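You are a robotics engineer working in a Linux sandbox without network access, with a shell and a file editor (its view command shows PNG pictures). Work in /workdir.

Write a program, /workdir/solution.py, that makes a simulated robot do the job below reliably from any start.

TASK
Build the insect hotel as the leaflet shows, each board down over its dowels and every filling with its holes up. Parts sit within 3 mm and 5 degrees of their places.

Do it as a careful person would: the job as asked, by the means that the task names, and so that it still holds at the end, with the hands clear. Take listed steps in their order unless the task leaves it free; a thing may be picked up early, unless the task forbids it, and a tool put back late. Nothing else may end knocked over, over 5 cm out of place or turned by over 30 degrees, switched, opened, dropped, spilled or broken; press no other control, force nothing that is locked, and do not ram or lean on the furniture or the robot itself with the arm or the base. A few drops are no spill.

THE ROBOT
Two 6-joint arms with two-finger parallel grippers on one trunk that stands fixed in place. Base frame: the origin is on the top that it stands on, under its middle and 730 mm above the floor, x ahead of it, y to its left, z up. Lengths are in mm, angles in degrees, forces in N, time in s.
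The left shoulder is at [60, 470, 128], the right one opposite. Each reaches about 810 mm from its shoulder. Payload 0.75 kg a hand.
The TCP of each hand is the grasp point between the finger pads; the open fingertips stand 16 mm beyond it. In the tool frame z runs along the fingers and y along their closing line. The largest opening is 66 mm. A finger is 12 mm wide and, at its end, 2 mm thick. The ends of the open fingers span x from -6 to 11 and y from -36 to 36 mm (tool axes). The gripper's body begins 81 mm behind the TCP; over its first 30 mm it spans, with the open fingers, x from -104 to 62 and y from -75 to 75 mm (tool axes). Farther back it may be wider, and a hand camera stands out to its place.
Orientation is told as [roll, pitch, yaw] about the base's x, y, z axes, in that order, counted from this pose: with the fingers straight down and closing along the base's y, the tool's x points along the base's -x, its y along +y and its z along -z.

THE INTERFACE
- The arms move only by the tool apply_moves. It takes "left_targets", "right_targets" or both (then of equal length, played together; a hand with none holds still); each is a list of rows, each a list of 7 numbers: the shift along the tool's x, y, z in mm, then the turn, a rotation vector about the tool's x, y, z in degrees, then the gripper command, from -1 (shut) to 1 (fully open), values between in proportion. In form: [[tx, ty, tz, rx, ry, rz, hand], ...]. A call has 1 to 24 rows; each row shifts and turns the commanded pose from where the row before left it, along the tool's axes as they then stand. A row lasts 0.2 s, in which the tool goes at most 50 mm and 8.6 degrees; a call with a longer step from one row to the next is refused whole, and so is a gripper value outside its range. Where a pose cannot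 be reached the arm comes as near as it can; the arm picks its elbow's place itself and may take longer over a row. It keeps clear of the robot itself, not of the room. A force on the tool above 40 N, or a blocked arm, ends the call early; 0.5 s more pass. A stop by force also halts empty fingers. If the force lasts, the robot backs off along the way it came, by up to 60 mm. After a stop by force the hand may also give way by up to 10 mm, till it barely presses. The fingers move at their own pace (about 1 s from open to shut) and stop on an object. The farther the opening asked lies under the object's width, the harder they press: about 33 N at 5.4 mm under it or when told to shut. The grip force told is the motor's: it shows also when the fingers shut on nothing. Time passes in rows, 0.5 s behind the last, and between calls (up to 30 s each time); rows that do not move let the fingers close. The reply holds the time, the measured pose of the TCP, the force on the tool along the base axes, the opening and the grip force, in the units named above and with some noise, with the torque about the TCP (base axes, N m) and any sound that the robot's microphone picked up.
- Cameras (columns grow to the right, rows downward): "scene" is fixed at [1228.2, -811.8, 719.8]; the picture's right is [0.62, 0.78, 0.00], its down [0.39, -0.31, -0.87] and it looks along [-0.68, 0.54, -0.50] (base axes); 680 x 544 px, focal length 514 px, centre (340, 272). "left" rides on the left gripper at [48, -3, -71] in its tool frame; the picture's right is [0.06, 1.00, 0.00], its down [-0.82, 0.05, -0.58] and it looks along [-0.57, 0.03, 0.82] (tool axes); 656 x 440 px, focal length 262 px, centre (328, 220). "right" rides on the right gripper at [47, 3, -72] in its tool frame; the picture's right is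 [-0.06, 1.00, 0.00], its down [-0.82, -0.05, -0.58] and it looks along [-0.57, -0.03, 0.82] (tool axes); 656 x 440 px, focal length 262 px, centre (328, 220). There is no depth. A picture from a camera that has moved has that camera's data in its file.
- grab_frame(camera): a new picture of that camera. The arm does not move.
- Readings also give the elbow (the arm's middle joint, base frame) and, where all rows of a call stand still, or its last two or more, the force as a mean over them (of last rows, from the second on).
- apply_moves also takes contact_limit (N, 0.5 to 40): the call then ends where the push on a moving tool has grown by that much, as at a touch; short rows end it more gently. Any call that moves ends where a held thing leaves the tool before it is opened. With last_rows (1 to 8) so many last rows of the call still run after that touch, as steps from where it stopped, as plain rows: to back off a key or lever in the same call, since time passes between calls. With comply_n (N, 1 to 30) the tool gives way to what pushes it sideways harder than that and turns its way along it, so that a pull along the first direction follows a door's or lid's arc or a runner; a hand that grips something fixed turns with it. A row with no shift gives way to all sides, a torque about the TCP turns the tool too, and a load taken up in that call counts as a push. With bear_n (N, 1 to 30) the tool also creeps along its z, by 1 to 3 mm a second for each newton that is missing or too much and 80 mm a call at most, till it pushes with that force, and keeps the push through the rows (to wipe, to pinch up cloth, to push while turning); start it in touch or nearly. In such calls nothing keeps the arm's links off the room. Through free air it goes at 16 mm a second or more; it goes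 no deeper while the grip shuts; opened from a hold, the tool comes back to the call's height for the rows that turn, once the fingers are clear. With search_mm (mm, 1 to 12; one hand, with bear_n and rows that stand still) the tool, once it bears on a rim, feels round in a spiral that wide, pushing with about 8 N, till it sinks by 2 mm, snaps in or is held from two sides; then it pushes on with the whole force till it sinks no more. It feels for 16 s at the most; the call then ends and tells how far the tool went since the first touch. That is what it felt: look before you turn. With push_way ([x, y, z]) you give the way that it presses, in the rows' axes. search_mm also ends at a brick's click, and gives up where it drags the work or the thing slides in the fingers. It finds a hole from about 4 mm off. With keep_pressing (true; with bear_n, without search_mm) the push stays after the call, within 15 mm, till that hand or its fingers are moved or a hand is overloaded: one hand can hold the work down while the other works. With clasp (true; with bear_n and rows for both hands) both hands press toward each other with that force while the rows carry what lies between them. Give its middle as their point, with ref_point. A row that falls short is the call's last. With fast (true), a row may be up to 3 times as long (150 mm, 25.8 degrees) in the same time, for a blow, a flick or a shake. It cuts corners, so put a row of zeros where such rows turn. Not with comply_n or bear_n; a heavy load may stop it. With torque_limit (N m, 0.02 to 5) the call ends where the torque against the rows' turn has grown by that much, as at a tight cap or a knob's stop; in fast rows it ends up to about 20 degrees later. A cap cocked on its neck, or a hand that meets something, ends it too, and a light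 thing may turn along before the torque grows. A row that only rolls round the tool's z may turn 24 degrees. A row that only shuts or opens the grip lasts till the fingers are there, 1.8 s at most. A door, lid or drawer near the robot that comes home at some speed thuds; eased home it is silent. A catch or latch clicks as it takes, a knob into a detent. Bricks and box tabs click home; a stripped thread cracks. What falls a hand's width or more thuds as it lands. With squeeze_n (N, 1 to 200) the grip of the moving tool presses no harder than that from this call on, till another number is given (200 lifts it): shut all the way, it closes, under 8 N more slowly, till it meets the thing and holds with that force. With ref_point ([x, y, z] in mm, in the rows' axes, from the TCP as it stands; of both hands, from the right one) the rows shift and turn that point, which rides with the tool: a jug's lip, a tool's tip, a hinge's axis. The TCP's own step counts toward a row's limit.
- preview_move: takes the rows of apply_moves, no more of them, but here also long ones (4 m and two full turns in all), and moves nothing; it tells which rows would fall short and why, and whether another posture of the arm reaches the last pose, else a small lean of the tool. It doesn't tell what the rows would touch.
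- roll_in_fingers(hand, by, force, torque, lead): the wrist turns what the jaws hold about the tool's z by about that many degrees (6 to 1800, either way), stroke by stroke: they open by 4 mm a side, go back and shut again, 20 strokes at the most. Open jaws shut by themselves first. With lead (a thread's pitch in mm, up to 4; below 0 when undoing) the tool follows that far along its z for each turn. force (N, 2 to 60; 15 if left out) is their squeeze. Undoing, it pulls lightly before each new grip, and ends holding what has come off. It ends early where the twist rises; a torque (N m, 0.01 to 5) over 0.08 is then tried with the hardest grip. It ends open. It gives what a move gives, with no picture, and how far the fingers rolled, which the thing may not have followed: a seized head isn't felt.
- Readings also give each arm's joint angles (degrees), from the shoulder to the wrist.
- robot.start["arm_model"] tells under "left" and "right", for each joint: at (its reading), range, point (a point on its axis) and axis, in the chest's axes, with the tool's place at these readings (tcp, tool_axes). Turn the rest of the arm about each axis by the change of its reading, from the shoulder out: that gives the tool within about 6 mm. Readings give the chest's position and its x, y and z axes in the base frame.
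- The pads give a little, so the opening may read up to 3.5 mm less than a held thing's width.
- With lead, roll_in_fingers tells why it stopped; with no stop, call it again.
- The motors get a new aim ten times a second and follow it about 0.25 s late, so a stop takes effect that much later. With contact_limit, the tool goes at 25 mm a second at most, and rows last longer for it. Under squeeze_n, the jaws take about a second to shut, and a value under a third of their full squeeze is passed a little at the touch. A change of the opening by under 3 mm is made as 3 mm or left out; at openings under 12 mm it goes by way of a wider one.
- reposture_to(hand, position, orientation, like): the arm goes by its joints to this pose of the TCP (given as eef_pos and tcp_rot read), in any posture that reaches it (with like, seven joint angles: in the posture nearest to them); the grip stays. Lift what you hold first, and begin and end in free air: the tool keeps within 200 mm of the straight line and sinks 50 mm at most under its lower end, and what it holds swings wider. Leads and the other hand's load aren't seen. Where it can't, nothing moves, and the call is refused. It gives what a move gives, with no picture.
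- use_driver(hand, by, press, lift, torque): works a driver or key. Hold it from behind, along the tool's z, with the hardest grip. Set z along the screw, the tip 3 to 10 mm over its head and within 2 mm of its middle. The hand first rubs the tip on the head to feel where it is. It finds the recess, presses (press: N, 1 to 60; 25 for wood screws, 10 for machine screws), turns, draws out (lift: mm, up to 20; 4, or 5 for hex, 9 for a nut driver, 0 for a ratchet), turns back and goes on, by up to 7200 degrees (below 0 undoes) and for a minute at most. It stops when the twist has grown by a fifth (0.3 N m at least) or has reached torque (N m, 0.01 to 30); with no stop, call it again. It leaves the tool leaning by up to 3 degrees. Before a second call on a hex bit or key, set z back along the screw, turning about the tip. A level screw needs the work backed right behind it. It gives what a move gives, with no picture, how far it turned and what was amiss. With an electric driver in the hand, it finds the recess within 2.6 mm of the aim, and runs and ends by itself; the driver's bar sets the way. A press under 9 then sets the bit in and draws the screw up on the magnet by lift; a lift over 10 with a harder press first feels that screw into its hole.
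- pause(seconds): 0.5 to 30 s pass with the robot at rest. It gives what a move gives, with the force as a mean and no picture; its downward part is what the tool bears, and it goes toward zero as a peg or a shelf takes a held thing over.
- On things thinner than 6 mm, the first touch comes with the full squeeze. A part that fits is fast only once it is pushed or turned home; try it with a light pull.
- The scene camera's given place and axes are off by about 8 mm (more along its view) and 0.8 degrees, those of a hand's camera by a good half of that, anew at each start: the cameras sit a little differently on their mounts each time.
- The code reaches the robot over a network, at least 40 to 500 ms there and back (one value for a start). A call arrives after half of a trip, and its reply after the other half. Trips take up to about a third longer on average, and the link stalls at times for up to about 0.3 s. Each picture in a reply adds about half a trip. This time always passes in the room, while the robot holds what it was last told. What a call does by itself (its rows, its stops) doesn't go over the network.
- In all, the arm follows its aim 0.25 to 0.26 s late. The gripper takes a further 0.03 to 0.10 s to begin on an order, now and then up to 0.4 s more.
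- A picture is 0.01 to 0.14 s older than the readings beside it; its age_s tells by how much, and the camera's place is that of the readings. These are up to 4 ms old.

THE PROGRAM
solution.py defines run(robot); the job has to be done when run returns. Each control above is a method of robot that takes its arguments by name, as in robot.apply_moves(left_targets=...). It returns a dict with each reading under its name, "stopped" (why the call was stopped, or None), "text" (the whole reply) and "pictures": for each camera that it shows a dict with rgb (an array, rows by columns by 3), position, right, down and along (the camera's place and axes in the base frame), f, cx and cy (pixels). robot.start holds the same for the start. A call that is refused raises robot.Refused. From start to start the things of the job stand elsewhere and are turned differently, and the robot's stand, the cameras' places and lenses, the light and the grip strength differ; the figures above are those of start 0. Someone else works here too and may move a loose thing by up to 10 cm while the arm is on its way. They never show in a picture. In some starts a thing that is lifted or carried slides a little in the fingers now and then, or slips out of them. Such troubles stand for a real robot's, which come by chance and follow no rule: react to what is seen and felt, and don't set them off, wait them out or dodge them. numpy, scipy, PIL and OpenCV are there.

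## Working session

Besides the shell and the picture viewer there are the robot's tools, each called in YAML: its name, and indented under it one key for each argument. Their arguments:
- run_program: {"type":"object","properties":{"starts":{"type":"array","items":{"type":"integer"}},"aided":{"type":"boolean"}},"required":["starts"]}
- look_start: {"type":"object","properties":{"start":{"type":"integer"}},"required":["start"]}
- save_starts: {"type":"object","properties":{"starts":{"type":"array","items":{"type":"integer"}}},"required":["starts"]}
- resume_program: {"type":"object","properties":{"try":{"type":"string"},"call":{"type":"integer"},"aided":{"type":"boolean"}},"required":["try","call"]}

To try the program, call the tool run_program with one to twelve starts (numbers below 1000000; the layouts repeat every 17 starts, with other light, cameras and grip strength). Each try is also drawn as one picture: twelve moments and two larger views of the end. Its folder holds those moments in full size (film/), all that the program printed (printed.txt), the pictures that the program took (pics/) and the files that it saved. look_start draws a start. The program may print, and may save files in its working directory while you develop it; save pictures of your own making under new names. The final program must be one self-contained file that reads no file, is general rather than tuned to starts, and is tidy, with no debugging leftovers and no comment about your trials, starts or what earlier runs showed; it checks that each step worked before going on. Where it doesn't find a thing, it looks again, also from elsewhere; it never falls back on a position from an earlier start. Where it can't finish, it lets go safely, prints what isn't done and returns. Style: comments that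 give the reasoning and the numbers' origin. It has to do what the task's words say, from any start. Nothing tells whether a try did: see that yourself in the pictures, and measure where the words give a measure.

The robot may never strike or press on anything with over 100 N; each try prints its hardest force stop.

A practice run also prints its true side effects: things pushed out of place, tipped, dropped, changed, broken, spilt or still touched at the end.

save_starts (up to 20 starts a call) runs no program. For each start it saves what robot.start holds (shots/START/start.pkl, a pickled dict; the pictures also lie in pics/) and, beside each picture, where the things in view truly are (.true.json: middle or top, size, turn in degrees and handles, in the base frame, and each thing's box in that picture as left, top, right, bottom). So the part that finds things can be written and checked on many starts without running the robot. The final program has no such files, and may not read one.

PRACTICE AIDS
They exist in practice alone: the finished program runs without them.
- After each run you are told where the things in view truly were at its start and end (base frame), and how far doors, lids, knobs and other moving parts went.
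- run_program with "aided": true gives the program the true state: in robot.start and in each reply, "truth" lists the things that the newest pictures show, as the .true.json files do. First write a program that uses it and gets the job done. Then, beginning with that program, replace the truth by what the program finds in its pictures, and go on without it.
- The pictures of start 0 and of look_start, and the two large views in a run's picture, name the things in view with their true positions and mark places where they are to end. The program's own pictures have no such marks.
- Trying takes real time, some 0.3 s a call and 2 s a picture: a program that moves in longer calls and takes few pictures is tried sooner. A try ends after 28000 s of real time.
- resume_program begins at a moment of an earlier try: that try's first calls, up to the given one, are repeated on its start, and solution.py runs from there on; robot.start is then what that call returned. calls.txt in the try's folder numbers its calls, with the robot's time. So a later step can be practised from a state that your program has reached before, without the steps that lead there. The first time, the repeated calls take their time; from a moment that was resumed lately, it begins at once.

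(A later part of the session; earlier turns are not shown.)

```bash
cd /workdir; cat src/35_parts.py src/40_find.py
```

```text
# ---------------------------------------------------------------------------------------------
# The kit. Sizes were measured on the parts; each shape has its origin in the middle of its foot.
# The hotel's frame lies under the middle cross board, on the bench, with y towards the gable.
# ---------------------------------------------------------------------------------------------

THICK = 12.0            # of all boards; the dowels stand as high again
MAT = 9.0
BOARDS = {'side': (131.4, 55, 'pine'), 'cross': (118, 55, 'pine'), 'divider': (52, 55, 'pine'),
          'ceiling': (144, 55, 'red'), 'long roof': (130.2, 64, 'green'), 'short roof': (117.5, 64, 'green')}
# The leaflet's steps 2 to 6: the places of each step's boards.
WALLS = [[('side', flat(x, -6, 90, THICK)) for x in (-66, 66)],
         [('cross', flat(0, y, 0, THICK)) for y in (-66, 0)],
         [('divider', flat(0, y, 90, THICK)) for y in (-33, 33)],
         [('ceiling', flat(0, 66, 0, THICK))],
         [('long roof', flat(-41.7, 111.9, 45, THICK)), ('short roof', flat(46.25, 107.35, -45, THICK))]]
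BASE = [[(-79.4, -77.8), (79.4, -77.8), (79.4, 69.5), (-79.4, 69.5)],
        [(-79.9, 52), (79.9, 52), (97.6, 69.5), (0, 167.4), (-97.6, 69.5)]]
BASE_OUTLINE = [BASE[0][0], BASE[0][1], *BASE[1][1:], BASE[1][0]]


def dowels(kind, T):
    """A board's two dowels stand 13 mm from its ends."""
    return place(T, np.outer([-1, 1], X) * (BOARDS[kind][0] / 2 - 13))[:, :2]


def dowel(at):
    rings = ((3.1, THICK), (3.1, 21.7), (1.9, 2 * THICK))
    return Solid([(*p, z) for r, z in rings for p in circle(r, 12, at)], 'pine')


SHAPES = {kind: Shape([prism(rectangle(length, THICK), 0, height, paint, step=3)])
          for kind, (length, height, paint) in BOARDS.items()}


def moved(solid, T):
    copy = Solid.__new__(Solid)
    copy.points, copy.centre = place(T, solid.points), place(T, solid.centre)
    copy.radius, copy.tints = solid.radius, solid.tints
    normals = solid.planes[:, :3] @ T[:3, :3].T
    copy.planes = np.c_[normals, solid.planes[:, 3] - normals @ T[:3, 3]]
    copy.edges = solid.edges @ T[:3, :3].T + np.outer([1, 0, 0, 0], T[:3, 3])
    return copy


def hotel_shape(built):
    """The back board with the parts that are built in, and the dowels that are still bare."""
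    solids = [prism(outline, 0, THICK, 'back') for outline in BASE]
    solids += [moved(solid, part.T) for part in built for solid in part.shape.solids]
    solids += [dowel(at) for step in WALLS for kind, T in step for at in dowels(kind, T)
               if depth_in(built, [(*at, 18)])[0] < 0]
    return Shape(solids)


BARE = hotel_shape([])
# The leaflet is a 420 x 295 mm card that leans back by 32 degrees over a flap on the bench.
LEAN = rot('Y', -32) @ Z
CARD = [y * Y + h * LEAN + t * (rot('Y', -32) @ X) for y in (-210, 210) for h in (0, 295) for t in (0, -3)]
FLAP = [(x, y, z) for x in (-2, -184) for y in (-210, 210) for z in (0, 2)]
LEAFLET = Shape([Solid(CARD, 'card', step=10), Solid(FLAP, 'card', step=10)], hulls=[Solid(CARD + FLAP, 'card', step=99)])

# A finger, with y counted from its inner face: the three straight edges that its camera sees
# against the room, and two hulls that cover all of it.
FINGER_EDGES = [[(8.33, 2.19, 16.73), (16.85, 17.83, -22.92)], [(-1.43, 0, 16.68), (8.22, 0, 16.56)],
                [(-18.04, 4.25, -33.96), (-1.33, 0, 16.86)]]
FINGER_HULLS = [[(8.3, 0, 16.7), (8.3, 2.2, 16.7), (-1.4, 0, 16.8), (-1.4, 2.2, 16.8), (20, 4.4, -39),
                 (20, 23.5, -37), (-23.5, 5.5, -50), (-20, 24, -50)],
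                [(20, 4.4, -39), (23, 28, -40), (21, 34, -52), (12, 95, -56), (-40, 95, -50), (-40, 5.5, -56)]]


def both_fingers(points, gap):
    return [(np.array(points) + gap / 2 * Y) * (1, side, 1) for side in (1, -1)]


def finger_edges(gap):
    drawn = []
    for edge in FINGER_EDGES:
        for side, ends in zip((1, -1), both_fingers(edge, gap)):
            drawn += [(p, d, unit(MOUNT['left'][:3, 3] - p), side * np.array([0.05, 0.08, 0.3]))
                      for p, d in strokes(*ends, 2.0)]
    return Shape([], drawn)


class Stance:
    """A way in which a thing rests, and the flat patch of it that shows from above."""

    def __init__(self, kind, outline, height, paint, period, rest=np.eye(4)):
        self.kind, self.outline, self.height, self.paint = kind, np.array(outline, float), height, paint
        self.period, self.rest = period, rest


STANCES = [Stance(kind, rectangle(length, THICK), height, paint, 180)
           for kind, (length, height, paint) in BOARDS.items()]


# ---------------------------------------------------------------------------------------------
# Finding things anywhere: the pictures are laid flat at the height of a thing's top, where that
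# top has its true outline and the same place in all of them.
# ---------------------------------------------------------------------------------------------

class Plan:
    """A square patch of the bench as a grid; columns run along x and rows along y."""

    def __init__(self, centre, span, cell):
        self.cell, self.corner = cell, np.array(centre[:2], float) - span
        steps = np.arange(0, 2 * span, cell)
        self.xy = np.dstack(np.meshgrid(steps, steps)) + self.corner

    def tints(self, view, z):
        uv, depth = view.project(np.dstack([self.xy, np.full(self.xy.shape[:2], z)]))
        return tint(sample(view.rgb, uv)) - np.float32(view.balance), view.shows(uv, depth)

    def cells(self, xy):
        return (np.asarray(xy)[..., :2] - self.corner) / self.cell


def unlike(tints, paint):
    """Distance from a paint in the colour ratios, in units of their usual scatter."""
    return norm(tints[..., :2] - PAINT[paint][:2], axis=-1) / (0.04 + 0.1 * norm(PAINT[paint][:2]))


def colour_cast(view, centre):
    """The commonest colour around the work, nearest to that of wood, is the bench's."""
    tints, seen = Plan(centre, 350, 4).tints(view, 0)
    tints, mode = tints[seen], PAINT['bench']
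    for width in [0.12] * 4 + [0.04] * 8:
        weights = np.exp(-0.5 * (norm(tints[:, :2] - mode[:2], axis=1) / width)**2) + 1e-12
        mode = np.average(tints, 0, weights)
    return mode - PAINT['bench']


def evidence(plan, views, paint, z):
    """Maps of how surely each cell has this paint, and an edge of it facing each of 16 ways."""
    inside, edges, count = 0, 0, 0.5
    ways = circle(1, 16).astype(np.float32)
    for view in views:
        tints, seen = plan.tints(view, z)
        seen = cv2.erode(seen.astype(np.uint8), np.ones((3, 3))).astype(np.float32)
        distance = unlike(cv2.GaussianBlur(tints, (0, 0), 0.7), paint)
        # A top differs from what lies beside it by its colour, or by being lit better.
        field = cv2.GaussianBlur(20 * tints[..., 2] - np.minimum(distance, 4), (0, 0), 0.8)
        slope = np.dstack([cv2.Sobel(field, cv2.CV_32F, *d) for d in ((1, 0), (0, 1))]) / -8
        size = norm(slope, axis=2, keepdims=True) + 1e-6
        edges = edges + seen[..., None] * np.minimum(size / 0.3, 1) * np.maximum(slope @ ways.T / size, 0)**6
        inside = inside + seen * np.exp(-0.5 * (distance / 1.5)**2)
        count = count + seen
    return inside / count, np.moveaxis(edges / count[..., None], 2, 0).copy()


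def spot(plan, maps, stance, most):
    """The best matches of a stance's outline in the maps: (score, x, y, yaw)."""
    pad = int(norm(stance.outline, axis=1).max() / plan.cell) + 2
    inside, edges = np.pad(maps[0], pad), np.pad(maps[1], ((0, 0), (pad, pad), (pad, pad)))
    n = len(plan.xy)

    def read(image, point):
        column, row = np.round(point[:2] / plan.cell).astype(int) + pad
        return image[row:row + n, column:column + n]

    corners = np.c_[stance.outline, np.zeros(len(stance.outline))]
    sides = list(zip(corners, np.roll(corners, -1, 0)))
    best, best_yaw = np.zeros((n, n)), np.zeros((n, n))
    for yaw in np.arange(0, stance.period, 100 / pad):
        R, rim, fill = rot('z', yaw), 0, 0
        for a, b in sides:
            # All sides weigh alike, so that a board's short ends tell its length.
            marks = strokes(R @ a, R @ b, max(norm(b - a) / 6, 5))
            facing = edges[round((bearing(marks[0][1]) - 90) / 22.5) % 16]
            rim = rim + sum(read(facing, p) for p, _ in marks) / len(marks)
            fill = fill + read(inside, R @ (0.35 * a + 0.35 * b)) + read(inside, R @ (0.45 * a + 0.1 * b))
        score = rim * fill / (2 * len(sides)**2)
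        best_yaw[score > best] = yaw
        best = np.maximum(best, score)
    peaks = np.argwhere((best == cv2.dilate(best, np.ones((7, 7)))) & (best > 0.02))
    found = [(best[r, c], *plan.xy[r, c], best_yaw[r, c]) for r, c in peaks]
    return sorted(found, reverse=True)[:most]


def find_base(view, centre):
    """The back board in a single picture whose camera may be some degrees off."""
    plan = Plan(centre, 330, 5)
    tints, seen = plan.tints(view, THICK)
    brown = np.where(seen, np.where((unlike(tints, 'back') < 1.6) & (tints[..., 2] < PAINT['bench'][2] - 0.08),
                                    1.0, -1.0), 0.0)
    middle, found = np.array([0, 32, 0]), []
    for yaw in range(0, 360, 6):
        R = rot('z', yaw)
        stamp = np.zeros((65, 65), np.uint8)
        outline = (np.c_[BASE_OUTLINE, np.zeros(7)] - middle) @ R.T / plan.cell + 32
        cv2.fillPoly(stamp, [outline[:, :2].round().astype(np.int32)], 1)
        score = cv2.filter2D(brown, -1, 2.0 * stamp - cv2.dilate(stamp, np.ones((9, 9))),
                             borderType=cv2.BORDER_CONSTANT)
        row, column = np.unravel_index(score.argmax(), score.shape)
        found.append((score.max(), flat(*plan.xy[row, column] - (R @ middle)[:2], yaw)))
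    peaks = [f for i, f in enumerate(found) if f[0] >= max(found[i - 1][0], found[(i + 1) % len(found)][0])]
    fits = [Fit(Thing(BARE, T), [view], [], (30, 30, 30, 4, 4, 8), (14, 10, 6, 4, 2.5, 2))
            for _, T in sorted(peaks, key=lambda f: -f[0])[:3]]
    return max(fits, key=lambda fit: fit.share * min(fit.count, 150))


def find_mats(views, centre):
    """The blue-grey mats, each as the smallest rectangle round what shows of it."""
    plan = Plan(centre, 560, 3)
    blue = bench = 0
    for view in views:
        tints, seen = plan.tints(view, MAT)
        blue = blue + (seen & (unlike(tints, 'mat') < 2.2) & (tints[..., 2] < PAINT['bench'][2]))
        bench = bench + (seen & (unlike(tints, 'bench') < 1.5))
    mask = cv2.morphologyEx(((blue > 0) & (2 * blue >= bench)).astype(np.uint8), cv2.MORPH_OPEN, np.ones((3, 3)))
    mask = cv2.morphologyEx(mask, cv2.MORPH_CLOSE, np.ones((9, 9)))
    mats = []
    for contour in cv2.findContours(mask, cv2.RETR_EXTERNAL, cv2.CHAIN_APPROX_SIMPLE)[0]:
        middle, size, yaw = cv2.minAreaRect(contour)
        size = np.array(size) * plan.cell
        if 180 < size.min() and size.max() < 380 and cv2.contourArea(contour) * plan.cell**2 > 0.4 * size.prod():
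            shape = Shape([prism(rectangle(*size), 0, MAT, 'mat', step=8)])
            mats.append(Thing(shape, flat(*np.array(middle) * plan.cell + plan.corner, yaw), 'mat'))
    return mats


def fit_fingers(picture, mount, gap):
    """How the camera truly sits on the tool, from the outline of the fingers."""
    high = pose(1000 * Z)
    view, fingers = View(picture, high @ mount), Thing(finger_edges(gap), high)
    points, _, across, change = view.marks(fingers, [])
    light = cv2.GaussianBlur(tint(view.rgb)[..., 2], (0, 0), 2.5)
    slope = np.dstack([cv2.Sobel(light, cv2.CV_32F, *d) for d in ((1, 0), (0, 1))])
    sideways = np.arange(-10, 10.1, 0.8)
    shifts = np.stack(np.meshgrid(sideways, sideways, np.arange(-20, 21, 2)), -1).reshape(-1, 3) @ mount[:3, :3].T
    uv = view.project(place(high, points) + shifts[:, None])[0]
    score = np.clip((sample(slope, uv) * across).sum(2) * np.sign(change[:, 2]), -0.15, 0.15).mean(1)
    fingers.T = shifted(high, shifts[score.argmax()])
    fit = Fit(fingers, [view], [], (5, 5, 5, 0.4, 0.4, 0.4), (6, 4, 2.5), prior=high)
    fit.T = inv(view.T) @ fit.T
    return fit


def whitener(info, shift, angle):
    """Scales a twist to units of its error, given a fit's information and what the model leaves out."""
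    covariance = inv(info + 1e-4 * np.eye(6)) + np.diag(np.repeat([shift, angle], 3)**2)
    return inv(np.linalg.cholesky(covariance))


def calibrate(arms, sightings, hotel):
    """Sets the arms' joint offsets and camera mounts so that all sightings of the hotel agree.

    A sighting is (arm, joint readings, the hotel's pose in the camera's frame, information).
    Returns the hotel's pose and each sighting's misfit in units of its error.
    """
    scales = [whitener(info, 0.5, 0.12) for *_, info in sightings]
    finger_scales = [whitener(arm.fingers.info, 0.1, 0.02) for arm in arms]

    def unpack(x):
        for arm, part in zip(arms, x[3:].reshape(-1, 12)):
            arm.offsets, arm.mount = part[:6], nudged(MOUNT[arm.side], part[6:])
        return flat(*x[:3])

    def misfits(x):
        T = unpack(x)
        rows = [scale @ offset(seen, inv(arm.pose_at(q) @ arm.mount) @ T)
                for (arm, q, seen, _), scale in zip(sightings, scales)]
        rows += [scale @ offset(arm.fingers.T, inv(arm.mount)) for arm, scale in zip(arms, finger_scales)]
        # The readings are some degrees off, the mounts some millimetres and tenths of a degree.
        return np.r_[np.ravel(rows), (x[3:].reshape(-1, 12) / ([2] * 6 + [2.6, 2.6, 5] + [0.35] * 3)).ravel()]

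    x = np.r_[hotel[:2, 3], bearing(hotel[:, 0]),
              np.ravel([np.r_[arm.offsets, offset(MOUNT[arm.side], arm.mount)] for arm in arms])]
    x = least_squares(misfits, x, loss='soft_l1', f_scale=2, max_nfev=25).x
    return unpack(x), misfits(x)[:6 * len(sightings)].reshape(-1, 6)


def overlap(a, b):
    """How far two things reach into each other."""
    def core(thing):
        solid = thing.shape.solids[0]
        return place(thing.T, np.concatenate([solid.centre + k * (solid.edges[::3, 0] - solid.centre) for k in (0.5, 1)]))
    if norm(a.T[:2, 3] - b.T[:2, 3]) > 260:
        return -100.0
    return max(depth_in([a], core(b)).max(), depth_in([b], core(a)).max())


def survey(views, wanted, known, centre, span):
    """Finds up to wanted[kind] things of each kind that are not among the known ones."""
    plan, maps, guesses = Plan(centre, span, 2), {}, []
    mats = [thing for thing in known if thing.kind == 'mat']
    for stance in STANCES:
        for ground in (0, MAT) if wanted.get(stance.kind) else ():
            key = stance.paint, ground + stance.height
            if key not in maps:
                maps[key] = evidence(plan, views, *key)
            for score, x, y, yaw in spot(plan, maps[key], stance, 12):
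                on_mat = depth_in(mats, [(x, y, MAT / 2)])[0]
                if not mats or (on_mat > -15 if ground else on_mat < 1):
                    guesses.append((score, Thing(SHAPES[stance.kind], flat(x, y, yaw, ground) @ stance.rest, stance.kind)))
    found = []
    for score, thing in sorted(guesses, key=lambda g: -g[0]):
        others = found + [other for other in known if other.kind != 'mat']
        if sum(f.kind == thing.kind for f in found) < wanted[thing.kind] and \
                all(overlap(thing, other) < 4 for other in others):
            fit = Fit(thing, views, found + known, (4, 4, 3, 1.5, 1.5, 4), (5, 3, 2))
            thing.T, thing.score = fit.T, (score, fit.share, fit.count)
            if fit.share > 0.4 and fit.count > 30 and all(overlap(thing, other) < 2.5 for other in others):
                found.append(thing)
    return found


def find_leaflet(views, centre):
    """The pose that puts the leaflet's white margin on white, and the bench around it on wood."""
    margin = [y * Y + 10 * LEAN for y in np.linspace(-200, 200, 9)] + [y * Y + 285 * LEAN for y in (-130, 0, 130)]
    margin += [y * Y + h * LEAN for y in (-200, 200) for h in (40, 90, 150, 220, 280)]
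    around = [y * Y + 12 * X for y in np.linspace(-200, 200, 9)]
    around += [y * Y + h * LEAN for y in (-225, 225) for h in (0, 20, 50)]
    tests = []
    for view in views:
        tints = cv2.GaussianBlur(tint(view.rgb), (0, 0), 1.5) - view.balance
        white = (unlike(tints, 'card') < 2.2) & (tints[..., 2] > PAINT['bench'][2] - 0.12)
        sign = cv2.GaussianBlur(np.float32(white) - (unlike(tints, 'bench') < 1.5), (0, 0), 2)
        tests += [(view, margin, sign), (view, around, -sign)]
    grid = np.pad(Plan(centre, 300, 12).xy.reshape(-1, 1, 2), ((0, 0), (0, 0), (0, 1)))
    found = []
    for yaw in range(-90, 91, 3):
        score = 0
        for view, points, sign in tests:
            uv, depth = view.project(grid + place(flat(0, 0, yaw), points))
            score = score + (sample(sign, uv) * view.shows(uv, depth)).sum(1)
        found.append((score.max(), flat(*grid[score.argmax(), 0, :2], yaw)))
    score, T = max(found, key=lambda f: f[0])
    return Thing(LEAFLET, T, 'leaflet') if score > 15 else None


def bare_bench(plan, views):
    """The cells that at least two pictures show as bare wood."""
    bare = 0
    for view in views:
        tints, seen = plan.tints(view, 0)
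        tints = cv2.GaussianBlur(tints, (0, 0), 0.7)
        bare = bare + (seen & (unlike(tints, 'bench') < 1.8) & (tints[..., 2] > PAINT['bench'][2] - 0.2))
    return bare >= 2
```

```bash
cd /workdir; cat src/50_move.py
```

```text
# ---------------------------------------------------------------------------------------------
# Moving an arm
# ---------------------------------------------------------------------------------------------

# Friction lets each joint trail its command by about this many degrees, whichever way it turns.
PLAY = np.array([0.22, 1.25, 0.55, 0.35, 0.45, 0.3])
# How stiff the joints are, in N mm a degree.
STIFFNESS = np.array([750, 1500, 3000, 200, 600, 200])
# The gripper's body as the task describes it, and the post in the middle of the robot.
BODY = np.array([(x, y, z) for x in np.linspace(-104, 62, 11) for y in np.linspace(-75, 75, 9) for z in (-81, -111)])
POST = Thing(Shape([prism(circle(52, 8), 0, 110, 'finger'), prism(circle(25, 8), 0, 900, 'finger', step=300)]), np.eye(4))


def finger_cloud():
    """Points all over a finger: its blade tapers from the carriage to the tip."""
    tip, root = np.array(FINGER_HULLS[0])[[0, 1, 3, 2]], np.array(FINGER_HULLS[0])[[4, 5, 7, 6]]
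    rings = [tip + k * (root - tip) for k in (0, 0.08, 0.17, 0.28, 0.4, 0.55, 0.7, 0.85, 1)]
    carriage = [(x, y, z) for x in (-24, 0, 23) for y in (5, 20, 34) for z in (-50, -68)] + [(23, 28, -40)]
    return np.concatenate(rings + [(r + np.roll(r, 1, 0)) / 2 for r in rings] + [carriage])


FINGER = finger_cloud()


class Trouble(Exception):
    """A step did not work."""


class Arm:
    """One arm, moved in true coordinates: its readings are corrected by what its camera saw."""

    def __init__(self, robot, side):
        self.robot, self.side = robot, side
        self.offsets = np.zeros(6)          # true joint angles minus read ones
        self.mount = MOUNT[side].copy()     # true place of the camera on the tool
        self.fingers = None                 # the fit of the fingers that this place rests on
        self.balance = np.zeros(3)          # this camera's colour cast
        self.way = np.zeros(6)              # the way in which each joint turned last
        self.gap = WIDE                     # commanded opening
        self.held = None                    # the thing in the fingers, posed in the tool's frame
        self.read(robot.start)
        self.aim = self.q.copy()            # commanded joint angles
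        self.told_mount = inv(self.T) @ camera_pose(robot.start['pictures'][side])

    def read(self, reply):
        # The pose is told ten times as finely as the joint angles, so they are derived from it.
        R = rot('ZYX', reply[self.side + '_tcp_rot'][::-1]) @ DOWN
        self.q = joints(self.side, pose(reply[self.side + '_eef_pos'], R))
        self.opening = reply[self.side + '_opening']
        self.force = np.array(reply[self.side + '_ft_force'])

    def pose_at(self, q):
        return limb(self.side, q + self.offsets)[2]

    def joints_for(self, T):
        return joints(self.side, T) - self.offsets

    @property
    def T(self):
        return self.pose_at(self.q)

    def heading(self, point):
        return bearing(np.asarray(point)[:2] - SHOULDER[self.side][:2])

    def reaches(self, *poses):
        return all(((LOWEST < q) & (q < HIGHEST)).all() for q in map(self.joints_for, poses))

    def clearance(self, q, things, gap=None, load=False):
        """The least distance of hand, links and, if asked, the held thing from the things and the bench."""
        elbow, wrist, T = limb(self.side, q + self.offsets)
        points = [BODY, *both_fingers(FINGER, self.gap if gap is None else gap)]
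        if load and self.held:
            points.append(place(self.held.T, self.held.shape.edges[::3, 0]))
        points = place(T, np.concatenate(points))
        # The links as balls. The upper arm runs straight up to its crank, 60 mm behind the elbow.
        crank = SHOULDER[self.side] + 300 * rot('ZY', (q + self.offsets)[:2])[:, 2]
        balls = np.concatenate([np.linspace(SHOULDER[self.side], crank, 12)[3:], np.linspace(elbow, wrist, 8),
                                np.linspace(wrist, T[:3, 3], 5)[1:2]])
        radii = np.array([28] * 7 + [45, 50, 58, 45] + [35] * 5 + [42, 42])
        depth = depth_in(things, np.concatenate([points, balls]), 100)
        return min(points[:, 2].min(), -depth[:len(points)].max(), (-depth[len(points):] - radii).min())

    def send(self, aims, **options):
        """Commands these joint angles one after the other; tells why the arm stopped, if it did."""
        rows, here = [], limb(self.side, self.aim)[2]
        for aim in aims:
            size = twist_to(here, limb(self.side, aim)[2])
            # A row may go 50 mm and 8.6 degrees.
            parts = int(max(norm(size[:3]) / 44, norm(size[3:]) / 7.5, abs(aim - self.aim).max() / 9)) + 1
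            for q in np.linspace(self.aim, aim, parts + 1)[1:]:
                there = limb(self.side, q)[2]
                rows.append([*map(float, offset(here, there)), float(2 * self.gap / WIDE - 1)])
                here = there
            self.aim = np.array(aim)
        for first in range(0, len(rows), 24):
            reply = self.robot.apply_moves(**{self.side + '_targets': rows[first:first + 24]}, **options)
            self.read(reply)
            stopped = reply['stopped'] or ('out of reach' if 'out of reach' in reply['text'] else None)
            if stopped:
                self.way, self.aim = np.zeros(6), self.q.copy()
                return stopped
        return None

    def follow(self, path, rest=1, touching=False, push=None):
        """Leads the joints along a path, commanding each ahead by its play and by what a push needs."""
        aims, last = [], self.q
        for q in path:
            self.way = np.where(abs(q - last) > 0.02, np.sign(q - last), self.way)
            if not aims and not touching and abs(last + PLAY * self.way - self.aim).max() > 0.1:
                aims.append(last + PLAY * self.way)
            aims.append(q + PLAY * self.way + (0 if push is None else self.bend(q, push)))
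            last = q
        stopped = self.send(aims + aims[-1:] * rest)
        if not touching:
            # Rows are relative, so the command is tied to the reading again whenever the arm is free.
            self.aim = self.q + PLAY * self.way
        return stopped

    def bend(self, q, force):
        """How far the joints give way when the tool pushes with this force."""
        tip = self.pose_at(q)[:3, 3]
        levers = np.degrees([self.pose_at(q + 0.1 * e)[:3, 3] - tip for e in np.eye(6)]) / 0.1
        return levers @ force / STIFFNESS

    def line(self, A, B, step=30.0):
        twist = twist_to(A, B)
        n = int(max(norm(twist[:3]) / step, norm(twist[3:]) / (step / 5))) + 1
        return [self.joints_for(twisted(A, twist * (i + 1) / n)) for i in range(n)]

    def swing(self, a, b):
        twist = twist_to(self.pose_at(a), self.pose_at(b))
        n = int(max(norm(twist[:3]) / 36, norm(twist[3:]) / 6.3, abs(b - a).max() / 8)) + 1
        return list(np.linspace(a, b, n + 1)[1:])

    def slide(self, T, step=15.0, **options):
        """Goes straight to a pose."""
        stopped = self.follow(self.line(self.T, T, step), **options)
        if stopped:
            raise Trouble(f'the {self.side} arm stopped: {stopped}')

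    def rise(self, height, step=20.0):
        """Lifts the tool straight up; where the reach ends, the whole arm turns up about its shoulder."""
        path = [self.q]
        for z in np.linspace(0, height, int(height / step) + 2)[1:]:
            T = shifted(self.T, z * Z)
            if self.reaches(T):
                path.append(self.joints_for(T))
            else:
                short = T[2, 3] - self.pose_at(path[-1])[2, 3]
                path.append(path[-1] - np.eye(6)[1] * np.degrees(short / norm((T[:3, 3] - SHOULDER[self.side])[:2])))
        return self.follow(path[1:])

    def travel(self, T, things, rest=2):
        """Swings to a pose, with the arm raised on the way by as much as it takes to stay clear."""
        a, b = self.q, self.joints_for(T)
        margin = min(20, self.clearance(a, things, load=True) - 1, self.clearance(b, things, load=True) - 1)
        routes = []
        for lift in (0, 4, 8, 14, 22, 32, 45):
            up = np.eye(6)[1] * lift
            stops = [a, b] if lift == 0 else [a, np.maximum(a - up, LOWEST), np.maximum(b - up, LOWEST), b]
            path = [q for u, v in zip(stops, stops[1:]) for q in self.swing(u, v)]
            routes.append((min(self.clearance(q, things, load=True) for q in path), path))
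            if routes[-1][0] >= margin:
                break
        room, path = max(routes, key=lambda route: route[0])
        if room < min(margin, 3) - 3:
            raise Trouble(f'no clear way for the {self.side} arm')
        stopped = self.follow(path, rest)
        if stopped:
            raise Trouble(f'the {self.side} arm stopped: {stopped}')

    def settle(self, T, within=0.4, onward=-Z, tries=5):
        """Comes to rest exactly at a pose, with every joint's play taken up for going on this way.

        As on a machine tool, each try backs off and comes in alike, so the last miss can be taken off.
        """
        goal = self.joints_for(T)
        going = self.joints_for(shifted(T, 10 * onward)) - goal
        way = np.where(abs(going) > 0.05, np.sign(going), np.where(self.way == 0, 1, self.way))
        back = way * (0.15 + 0.35 * PLAY)
        for _ in range(tries):
            if self.miss(T) < within and (self.way == way).all():
                break
            stopped = self.follow([goal - back, goal - back, goal - back / 2, goal], rest=2)
            if stopped:
                raise Trouble(f'the {self.side} arm stopped: {stopped}')
        return self.miss(T)

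    def miss(self, T):
        """How far the held thing's foot, or else the fingertips, are from where T puts them; height counts less."""
        points = place(self.held.T, self.held.shape.foot) if self.held else TIP[None]
        return norm((place(self.T, points) - place(T, points)) * [1, 1, 0.3], axis=1).max()

    def grip(self, gap):
        self.gap = gap
        self.send([self.aim])

    def snap(self):
        """A picture, and the joint readings that go with it."""
        picture = self.robot.grab_frame(camera=self.side)['pictures'][self.side]
        self.q = joints(self.side, camera_pose(picture) @ inv(self.told_mount))
        return picture, self.q, self.opening

    def view(self, picture, q, opening):
        T = self.pose_at(q)
        view = View(picture, T @ self.mount, self.balance)
        for hull in FINGER_HULLS:
            for points in both_fingers(hull, opening):
                view.hide(place(T, points))
        return view

    def look(self):
        return self.view(*self.snap())

    def vantage(self, target, distance, things, swing=0, tilt=0, spin=0):
        """The pose nearest to the wish from which the target shows just above the fingertips."""
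        wishes = itertools.product((0, 8, 16, 24, 32, 40), (1, 0.6, 0.2), (1, 1.25, 1.6, 2))
        for more, part, times in sorted(wishes, key=lambda w: w[0] + 30 * (1 - w[1]) + 60 * (w[2] - 1)):
            R = rot('ZYZ', (self.heading(target) + part * swing, 180 - tilt - more, spin))
            T = pose(target - R @ place(self.mount, times * distance * unit((0, -0.3, 1))), R)
            if self.reaches(T) and self.clearance(self.joints_for(T), things, load=True) > 25:
                return T
        return None
```

```bash
cd /workdir; cat src/60_job.py; cat w/dev.py w/e1.py w/lib.py w/show.py
```

```text
# ---------------------------------------------------------------------------------------------
# The job
# ---------------------------------------------------------------------------------------------

MIDDLE = np.array([0, 32, 0])       # of the smallest circle round the back board
FLIP = flat(0, 0, 180)


def refit(thing, views, others, spread, radii=(10, 6, 3, 2)):
    """Fits a thing where it is expected; if that fails, from guesses around that place too."""
    best = Fit(thing, views, others, spread, radii)
    others = [o for o in others if o is not thing]
    for times in (1.5, 3):
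        if best.share > 0.6:
            break
        for twist in np.r_[np.diag(spread), -np.diag(spread)] * times:
            if abs(twist).max() >= 2:
                fit = Fit(Thing(thing.shape, nudged(thing.T, twist)), views, others, spread, radii)
                if fit.share * min(fit.count, best.count + 5) > (best.share + 0.03) * best.count:
                    best = fit
    return best


class Job:
    def __init__(self, robot):
        self.robot = robot
        self.left, self.right = Arm(robot, 'left'), Arm(robot, 'right')
        self.hotel = self.leaflet = None
        self.mats, self.loose = [], []
        self.built = []             # the parts that are in place, posed in the hotel's frame

    def scene(self, *without):
        things = [self.hotel, self.leaflet, POST, *self.mats, *self.loose]
        return [thing for thing in things if thing and thing not in without]

    def middle(self):
        return place(self.hotel.T, MIDDLE)

    # --- Getting to know the bench ---

    def high(self, arm, heading, radius=400):
        """A pose above everything on the bench, with the upper arm upright."""
        return tool(SHOULDER[arm.side] * [1, 1, 0] + rot('Z', heading) @ (radius, 0, 315), heading, -4)

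    def park(self, arm):
        arm.travel(self.high(arm, 15 if arm is self.left else -15, 330), self.scene(), rest=0)

    def sight(self, arm, shot, guess=None):
        """The hotel as one picture shows it, in the form that calibrate takes."""
        view = arm.view(*shot)
        if guess is None:
            fit = find_base(view, (450, 0))
        else:
            fit = refit(self.hotel, [view], self.scene(), (8, 8, 8, 2, 2, 2), (12, 8, 4, 2.5, 2))
        return (arm, shot[1], inv(view.T) @ fit.T, fit.info) if fit.share > 0.5 and fit.count > 100 else None

    def prepare(self):
        """Finds the back board, learns from it how arms and cameras truly stand, and maps the bench."""
        arms, shots, sightings = [self.right, self.left], [], []
        for arm in arms:
            arm.rise(max(0, 330 - arm.T[2, 3]))
            for aside in (0, -14, 14, -28, 28):
                arm.travel(self.high(arm, arm.heading((450, 0)) + aside), [POST])
                shots.append((arm, arm.snap()))
                arm.fingers = fit_fingers(shots[-1][1][0], MOUNT[arm.side], arm.opening)
                arm.mount = inv(arm.fingers.T)
                arm.balance = colour_cast(arm.view(*shots[-1][1]), (450, 0))
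                sighting = self.sight(*shots[-1])
                if sighting:
                    sightings.append(sighting)
                    break
            else:
                raise Trouble('the back board is not to be seen')
            self.park(arm)
        self.hotel = Thing(BARE, calibrate(arms, sightings, arm.pose_at(sighting[1]) @ arm.mount @ sighting[2])[0], 'hotel')
        picture = self.robot.grab_frame(camera='scene')['pictures']['scene']
        room = View(picture, camera_pose(picture))
        room.balance = colour_cast(room, self.middle())
        views = [arm.view(*shot) for arm, shot in shots]
        self.leaflet = find_leaflet(views + [room], self.middle() - 170 * X)
        for arm in arms[::-1]:
            # Views that differ in distance, direction and wrist angles tell the joints' offsets apart.
            for distance, swing, tilt, spin in ((330, 40, 10, 0), (200, 50, 25, 0), (170, 0, 35, 25), (200, -50, 25, 0),
                                                (330, -40, 10, 0), (300, 0, 40, -25)):
                T = arm.vantage(self.middle(), distance, self.scene() + self.clutter(), swing, tilt, spin)
                if T is not None:
                    arm.travel(T, self.scene() + self.clutter())
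                    shots.append((arm, arm.snap()))
                    sightings += filter(None, [self.sight(*shots[-1], self.hotel.T)])
            # In the mean of the pictures the fingers stand out against an even ground.
            pictures = [shot[0] for owner, shot in shots if owner is arm]
            mean = dict(pictures[0], rgb=np.mean([picture['rgb'] for picture in pictures], 0))
            arm.fingers = fit_fingers(mean, MOUNT[arm.side], arm.opening)
            self.hotel.T, self.misfits = calibrate(arms, sightings, self.hotel.T)
            if arm is self.left:
                self.park(arm)
        self.sightings = sightings
        views = [arm.view(*shot) for arm, shot in shots]
        self.mats = find_mats(views, self.middle())
        if self.leaflet:
            self.leaflet.T = Fit(self.leaflet, views, self.scene(), (10, 10, 1, 0.3, 0.3, 3), (12, 8, 5, 3)).T
        self.map = Plan(self.middle(), 420, 3)
        self.bare = bare_bench(self.map, views)
        self.bare |= self.footprint(self.hotel, 6)
        self.search(self.right, {'side': 2, 'cross': 2, 'divider': 2, 'ceiling': 1, 'long roof': 1, 'short roof': 1},
                    self.mats[np.argmin([mat.T[1, 3] for mat in self.mats])].T[:3, 3] if self.mats else self.middle())

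    def clutter(self):
        """Stands in for parts that have not been found yet: none is higher than this slab."""
        return [Thing(Shape([prism(rectangle(2000, 2000), 0, 70, 'bench', step=2000)]), flat(0, 0, 0))]

    def footprint(self, thing, margin=0):
        mask = np.zeros(self.bare.shape, np.uint8)
        for solid in thing.shape.solids:
            outline = cv2.convexHull(self.map.cells(place(thing.T, solid.points)).round().astype(np.int32))
            cv2.fillConvexPoly(mask, outline, 1)
        return cv2.distanceTransform(1 - mask, cv2.DIST_L2, 3) * self.map.cell <= margin

    def search(self, arm, wanted, centre):
        """Looks over the bench around a place, from ever more sides, till the wanted things are found."""
        wanted, views, things = dict(wanted), [], self.scene() + self.clutter()
        looks = [(0, 0, 0), (70, 50, 0), (-70, -50, 0), (70, -20, 90), (-70, 20, 90), (0, 0, -110), (170, 30, 0), (-170, -30, 0)]
        for count, (aside, swing, beyond) in enumerate(looks, 1):
            target = centre * [1, 1, 0] + rot('Z', arm.heading(centre)) @ (beyond, aside, 30)
            T = arm.vantage(target, 290, things, swing)
            if T is not None:
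                arm.travel(T, things)
                views.append(arm.look())
            if count >= 3 and views:
                for thing in survey(views, wanted, self.scene(), centre, 280):
                    self.loose.append(thing)
                    wanted[thing.kind] -= 1
                if not any(wanted.values()):
                    break
        return not any(wanted.values())

    # --- Boards ---

    def board_grips(self, kind):
        """Ways to pinch a board's top edge, near enough to its end for the camera to see that end."""
        length, height, _ = BOARDS[kind]
        for tilt in (20, 25, 15, 30, 10, 35, 5, 0, 40, 45):
            for inset in (28, 36):
                yield tilt, tool(np.array([inset - length / 2, 0, height - 15]), 0, tilt)

    def plan_board(self, arm, thing, goal):
        """The grip, the thing's and the goal's end-for-end turn, and the roll at the rack, that all fit."""
        scene = self.scene()
        for roll in (0, 6, -6, 12, -12, 18, -18, 24, -24):
            for tilt, grip in self.board_grips(thing.kind):
                lean = twisted(grip, np.r_[0, 0, 0, roll, 0, 0], place(grip, TIP))
                picks = [T for T in (np.eye(4), FLIP) if self.feasible(arm, thing.T @ T @ lean, 26, 40, self.scene(thing))]
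                puts = [T for T in (np.eye(4), FLIP) if picks and self.feasible(arm, self.hotel.T @ goal @ T @ grip, 20, 60, scene)]
                if puts:
                    def twist(T):
                        return abs(arm.joints_for(T)[5])
                    return (grip, lean, min(picks, key=lambda T: twist(thing.T @ T @ lean)),
                            min(puts, key=lambda T: twist(self.hotel.T @ goal @ T @ grip)))
        return None

    def feasible(self, arm, T, gap, above, things, room=2.5):
        return arm.reaches(T, shifted(T, above * Z)) and arm.clearance(arm.joints_for(T), things, gap) > room

    def take_board(self, arm, thing, grip, lean):
        arm.gap = 26
        arm.travel(shifted(thing.T @ lean, 40 * Z), self.scene())
        fit = refit(thing, [arm.look()], self.scene(), (3, 3, 2, 0.7, 0.7, 2))
        if fit.share < 0.45:
            raise Trouble('the board is not where it was')
        thing.T = fit.T
        T = thing.T @ lean
        arm.slide(shifted(T, 22 * Z))
        arm.settle(shifted(T, 22 * Z), 1.5, tries=2)
        arm.slide(T, 8)
        arm.settle(T, 1.5, tries=1)
        slip = offset(inv(lean), inv(arm.T) @ thing.T) * [1, 0, 1, 0, 1, 0]
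        arm.grip(0)
        if not 7 < arm.opening < 15:
            raise Trouble('the fingers missed the board')
        self.loose.remove(thing)
        arm.held = Thing(thing.shape, nudged(inv(grip), slip), thing.kind)
        arm.rise(85)

    def watch(self, arm, spread):
        """Measures the held part and the hotel in one picture."""
        view = arm.look()
        part = Thing(arm.held.shape, arm.T @ arm.held.T)
        fit = refit(part, [view], self.scene(), spread, (14, 8, 4, 2.5))
        if fit.share < 0.4:
            raise Trouble('the held part does not show as it should')
        part.T = fit.T
        arm.held.T = inv(arm.T) @ fit.T
        fit = refit(self.hotel, [view], self.scene() + [part], (2, 2, 1.5, 0.4, 0.4, 0.7))
        if fit.share < 0.4:
            raise Trouble('the hotel is not where it was')
        self.hotel.T = fit.T

    def put_board(self, arm, goal):
        def at(lift, aside=np.zeros(3)):
            return self.hotel.T @ shifted(goal, lift * Z + aside) @ inv(arm.held.T)
        arm.travel(at(75), self.scene())
        self.watch(arm, (3, 1, 3, 2, 3, 1))
        arm.slide(at(60))
        arm.settle(at(60), 0.5)
        self.watch(arm, (1, 0.5, 1, 1, 1, 0.5))
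        arm.settle(at(60), 0.5)
        arm.slide(at(17), 8)
        self.watch(arm, (1, 0.5, 1, 1, 1, 0.5))
        arm.settle(at(17), 0.4)
        self.watch(arm, (1, 0.5, 1, 1, 1, 0.5))
        arm.settle(at(17), 0.4)
        arm.slide(at(-3), 3, touching=True, rest=3)
        print('seated', offset(self.hotel.T @ goal, arm.T @ arm.held.T), arm.force)
        self.watch(arm, (1, 0.5, 1, 1, 1, 0.5))
        print('seated', offset(self.hotel.T @ goal, arm.T @ arm.held.T), arm.force)
        for push in (4, 8):
            arm.follow([arm.q], touching=True, rest=4, push=-push * Z)
            print('pushed', push, offset(self.hotel.T @ goal, arm.T @ arm.held.T), arm.force)
        arm.follow([arm.q], touching=True)
        arm.grip(22)
        part, arm.held = arm.held, None
        arm.rise(50)
        part.T = self.hotel.T @ goal
        view = arm.look()
        self.hotel.T = refit(self.hotel, [view], self.scene() + [part], (2, 2, 1.5, 0.4, 0.4, 0.7)).T
        part.T = self.hotel.T @ goal
        fit = refit(part, [view], self.scene(), (1, 1, 5, 2, 3, 1))
        print('result', offset(part.T, fit.T), fit.share)
        part.T = goal
        self.built.append(part)
        self.hotel.shape = hotel_shape(self.built)

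    def fit_board(self, kind, goal):
        arm = self.right
        for thing in sorted((t for t in self.loose if t.kind == kind), key=lambda t: norm(t.T[:3, 3] - SHOULDER['right'])):
            plan = self.plan_board(arm, thing, goal)
            if plan:
                grip, lean, pick, put = plan
                thing.T = thing.T @ pick
                self.take_board(arm, thing, grip, lean)
                self.put_board(arm, goal @ put)
                return True
        return False

# ===== dev harness =====
import pickle,sys,types,os,time
np.set_printoptions(suppress=True,precision=1,linewidth=190)
_m=types.ModuleType(__name__);_m.__dict__.update(globals());sys.modules[__name__]=_m
LOG=None
def log(*a):
    global LOG
    if LOG is None: LOG=open('log.txt','w',buffering=1)
    _print(f'[{Spy.n} {Spy.t:.0f}s]',*a,file=LOG)
_print=print
def print(*a): _print(*a);log('>>',*a)
class Spy:
    n=0;t=0;last=None
    def __init__(s,r): s.r=r;s.start=r.start;s.Refused=r.Refused
    def __getattr__(s,name):
        def f(**k):
            Spy.last=r=getattr(s.r,name)(**k);Spy.n+=1;Spy.t=r.get('clock',Spy.t)
            extra=[l for l in r['text'].split('\n') if not l.startswith(('left_','right_','clock','chest','taken')) and 'joints allow' not in l]
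            if r.get('stopped') or extra: log('TEXT',r.get('stopped'),extra)
            return r
        return f
    def __reduce__(s): return (int,())
_m.Spy=Spy
def overlay(v,things,others=()):
    im=np.clip(v.rgb,0,255).astype('u1').copy()
    for t in things:
        P,uv,ac,ch=v.marks(t,[o for o in [*things,*others] if o is not t])
        if len(P):
            d,ok=v.seek(uv,ac,ch,2)
            for u,g in zip(uv,ok&(abs(d)<1)): cv2.circle(im,tuple((u*16).round().astype(int)),12,(0,255,0) if g else (255,0,255),-1,cv2.LINE_AA,4)
    return im
_refit=refit;_k=[0]
def refit(thing,views,others,spread,*a,**k):
    f=_refit(thing,views,others,spread,*a,**k);_k[0]+=1;name=f'{Spy.n:04d}_{_k[0]%10}'
    log('fit',name,thing.kind,offset(thing.T,f.T),f.count,round(f.share,2))
    os.makedirs('ov',exist_ok=True);cv2.imwrite(f'ov/{name}.jpg',overlay(views[-1],[Thing(thing.shape,f.T)],[o for o in others if o is not thing])[...,::-1])
    return f
_follow=Arm.follow
def follow(s,path,*a,**k):
    r=_follow(s,path,*a,**k);log(s.side[0],sys._getframe(1).f_code.co_name,len(path),s.T[:3,3].round(),'err',twist_to(s.pose_at(path[-1]),s.T),'dq',(100*(s.q-path[-1])).round().astype(int),'F',s.force,'op',s.opening,r or '');return r
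Arm.follow=follow
SHOTS=[]
_view=Arm.view
def _snap(s,_o=Arm.snap):
    r=_o(s);SHOTS.append((Spy.n,s.side,r[1].copy(),r[2],s.pose_at(r[1]),s.mount.copy(),s.balance.copy()));pickle.dump(SHOTS,open('shots.pk','wb'));return r
Arm.snap=_snap
def save(job):
    pickle.dump(job,open(f'ck{Spy.n:04d}.pk','wb'));log('CHECKPOINT',Spy.n)
def start(robot):
    spy=Spy(robot);_m.__dict__.update(globals());sys.modules[__name__]=_m
    if robot.start.get('clock',9)<0.1 and len(robot.start.get('pictures',{}))==3: return Job(spy),True
    job=pickle.load(open(RESUME,'rb'));job.robot=job.left.robot=job.right.robot=spy;Spy.n=int(RESUME[-7:-3])
    return job,False
def run(robot):
    job,new=start(robot)
    if new:
        job.prepare();save(job)
        print(job.misfits.std(0),[(a.offsets,offset(MOUNT[a.side],a.mount),round(a.fingers.share,2)) for a in(job.right,job.left)],place(job.hotel.T,[0,44.8,0]),job.leaflet.T[:3,3],[(t.kind,np.round(t.score,2)) for t in job.loose])
    for step in WALLS[:2]:
        for kind,T in step:
            print(kind,job.fit_board(kind,T));save(job)
import sys,pickle,glob,time; sys.path.insert(0,'/workdir/w')
for f in sorted(glob.glob('/workdir/src/*.py')): exec(compile(open(f).read(),f,'exec'))
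import show
np.set_printoptions(suppress=True,precision=2,linewidth=170)
def overlay(v,things,others=(),gam=1.0):
    im=np.clip(255*(v.rgb/255)**gam,0,255).astype('u1').copy();im[v.hidden>0]//=2
    for t in things:
        P,uv,ac,ch=v.marks(t,[o for o in [*things,*others] if o is not t])
        if len(P):
            d,ok=v.seek(uv,ac,ch,2)
            for u,g in zip(uv,ok&(abs(d)<1)): cv2.circle(im,tuple((u*16).round().astype(int)),12,(0,255,0) if g else (255,0,255),-1,cv2.LINE_AA,4)
    return im
import sys,pickle,numpy as np,cv2
from PIL import Image
def load(f):
    if f.endswith('.pkl'):
        d=pickle.load(open(f,'rb')); return list(d['pictures'].values())[0]['rgb']
    return np.array(Image.open(f).convert('RGB'))
def tile(ims,cols=2,sc=1.0,out='w/v.png',labels=None):
    ims=[cv2.resize(i,None,fx=sc,fy=sc,interpolation=cv2.INTER_CUBIC if sc>=1 else cv2.INTER_AREA) for i in ims]
    h=max(i.shape[0] for i in ims);w=max(i.shape[1] for i in ims)
    rows=(len(ims)+cols-1)//cols
    o=np.zeros((rows*h,cols*w,3),np.uint8)
    for k,i in enumerate(ims):
        i=i.copy()
        if labels: cv2.putText(i,str(labels[k]),(4,16),0,0.5,(255,255,0),1)
        o[k//cols*h:k//cols*h+i.shape[0],k%cols*w:k%cols*w+i.shape[1]]=i
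    Image.fromarray(o).save(out)
if __name__=='__main__':
    cols=int(sys.argv[1]);sc=float(sys.argv[2]);F=sys.argv[3:]
    tile([load(f) for f in F],cols,sc,labels=[f.split('/')[-1] for f in F])
```

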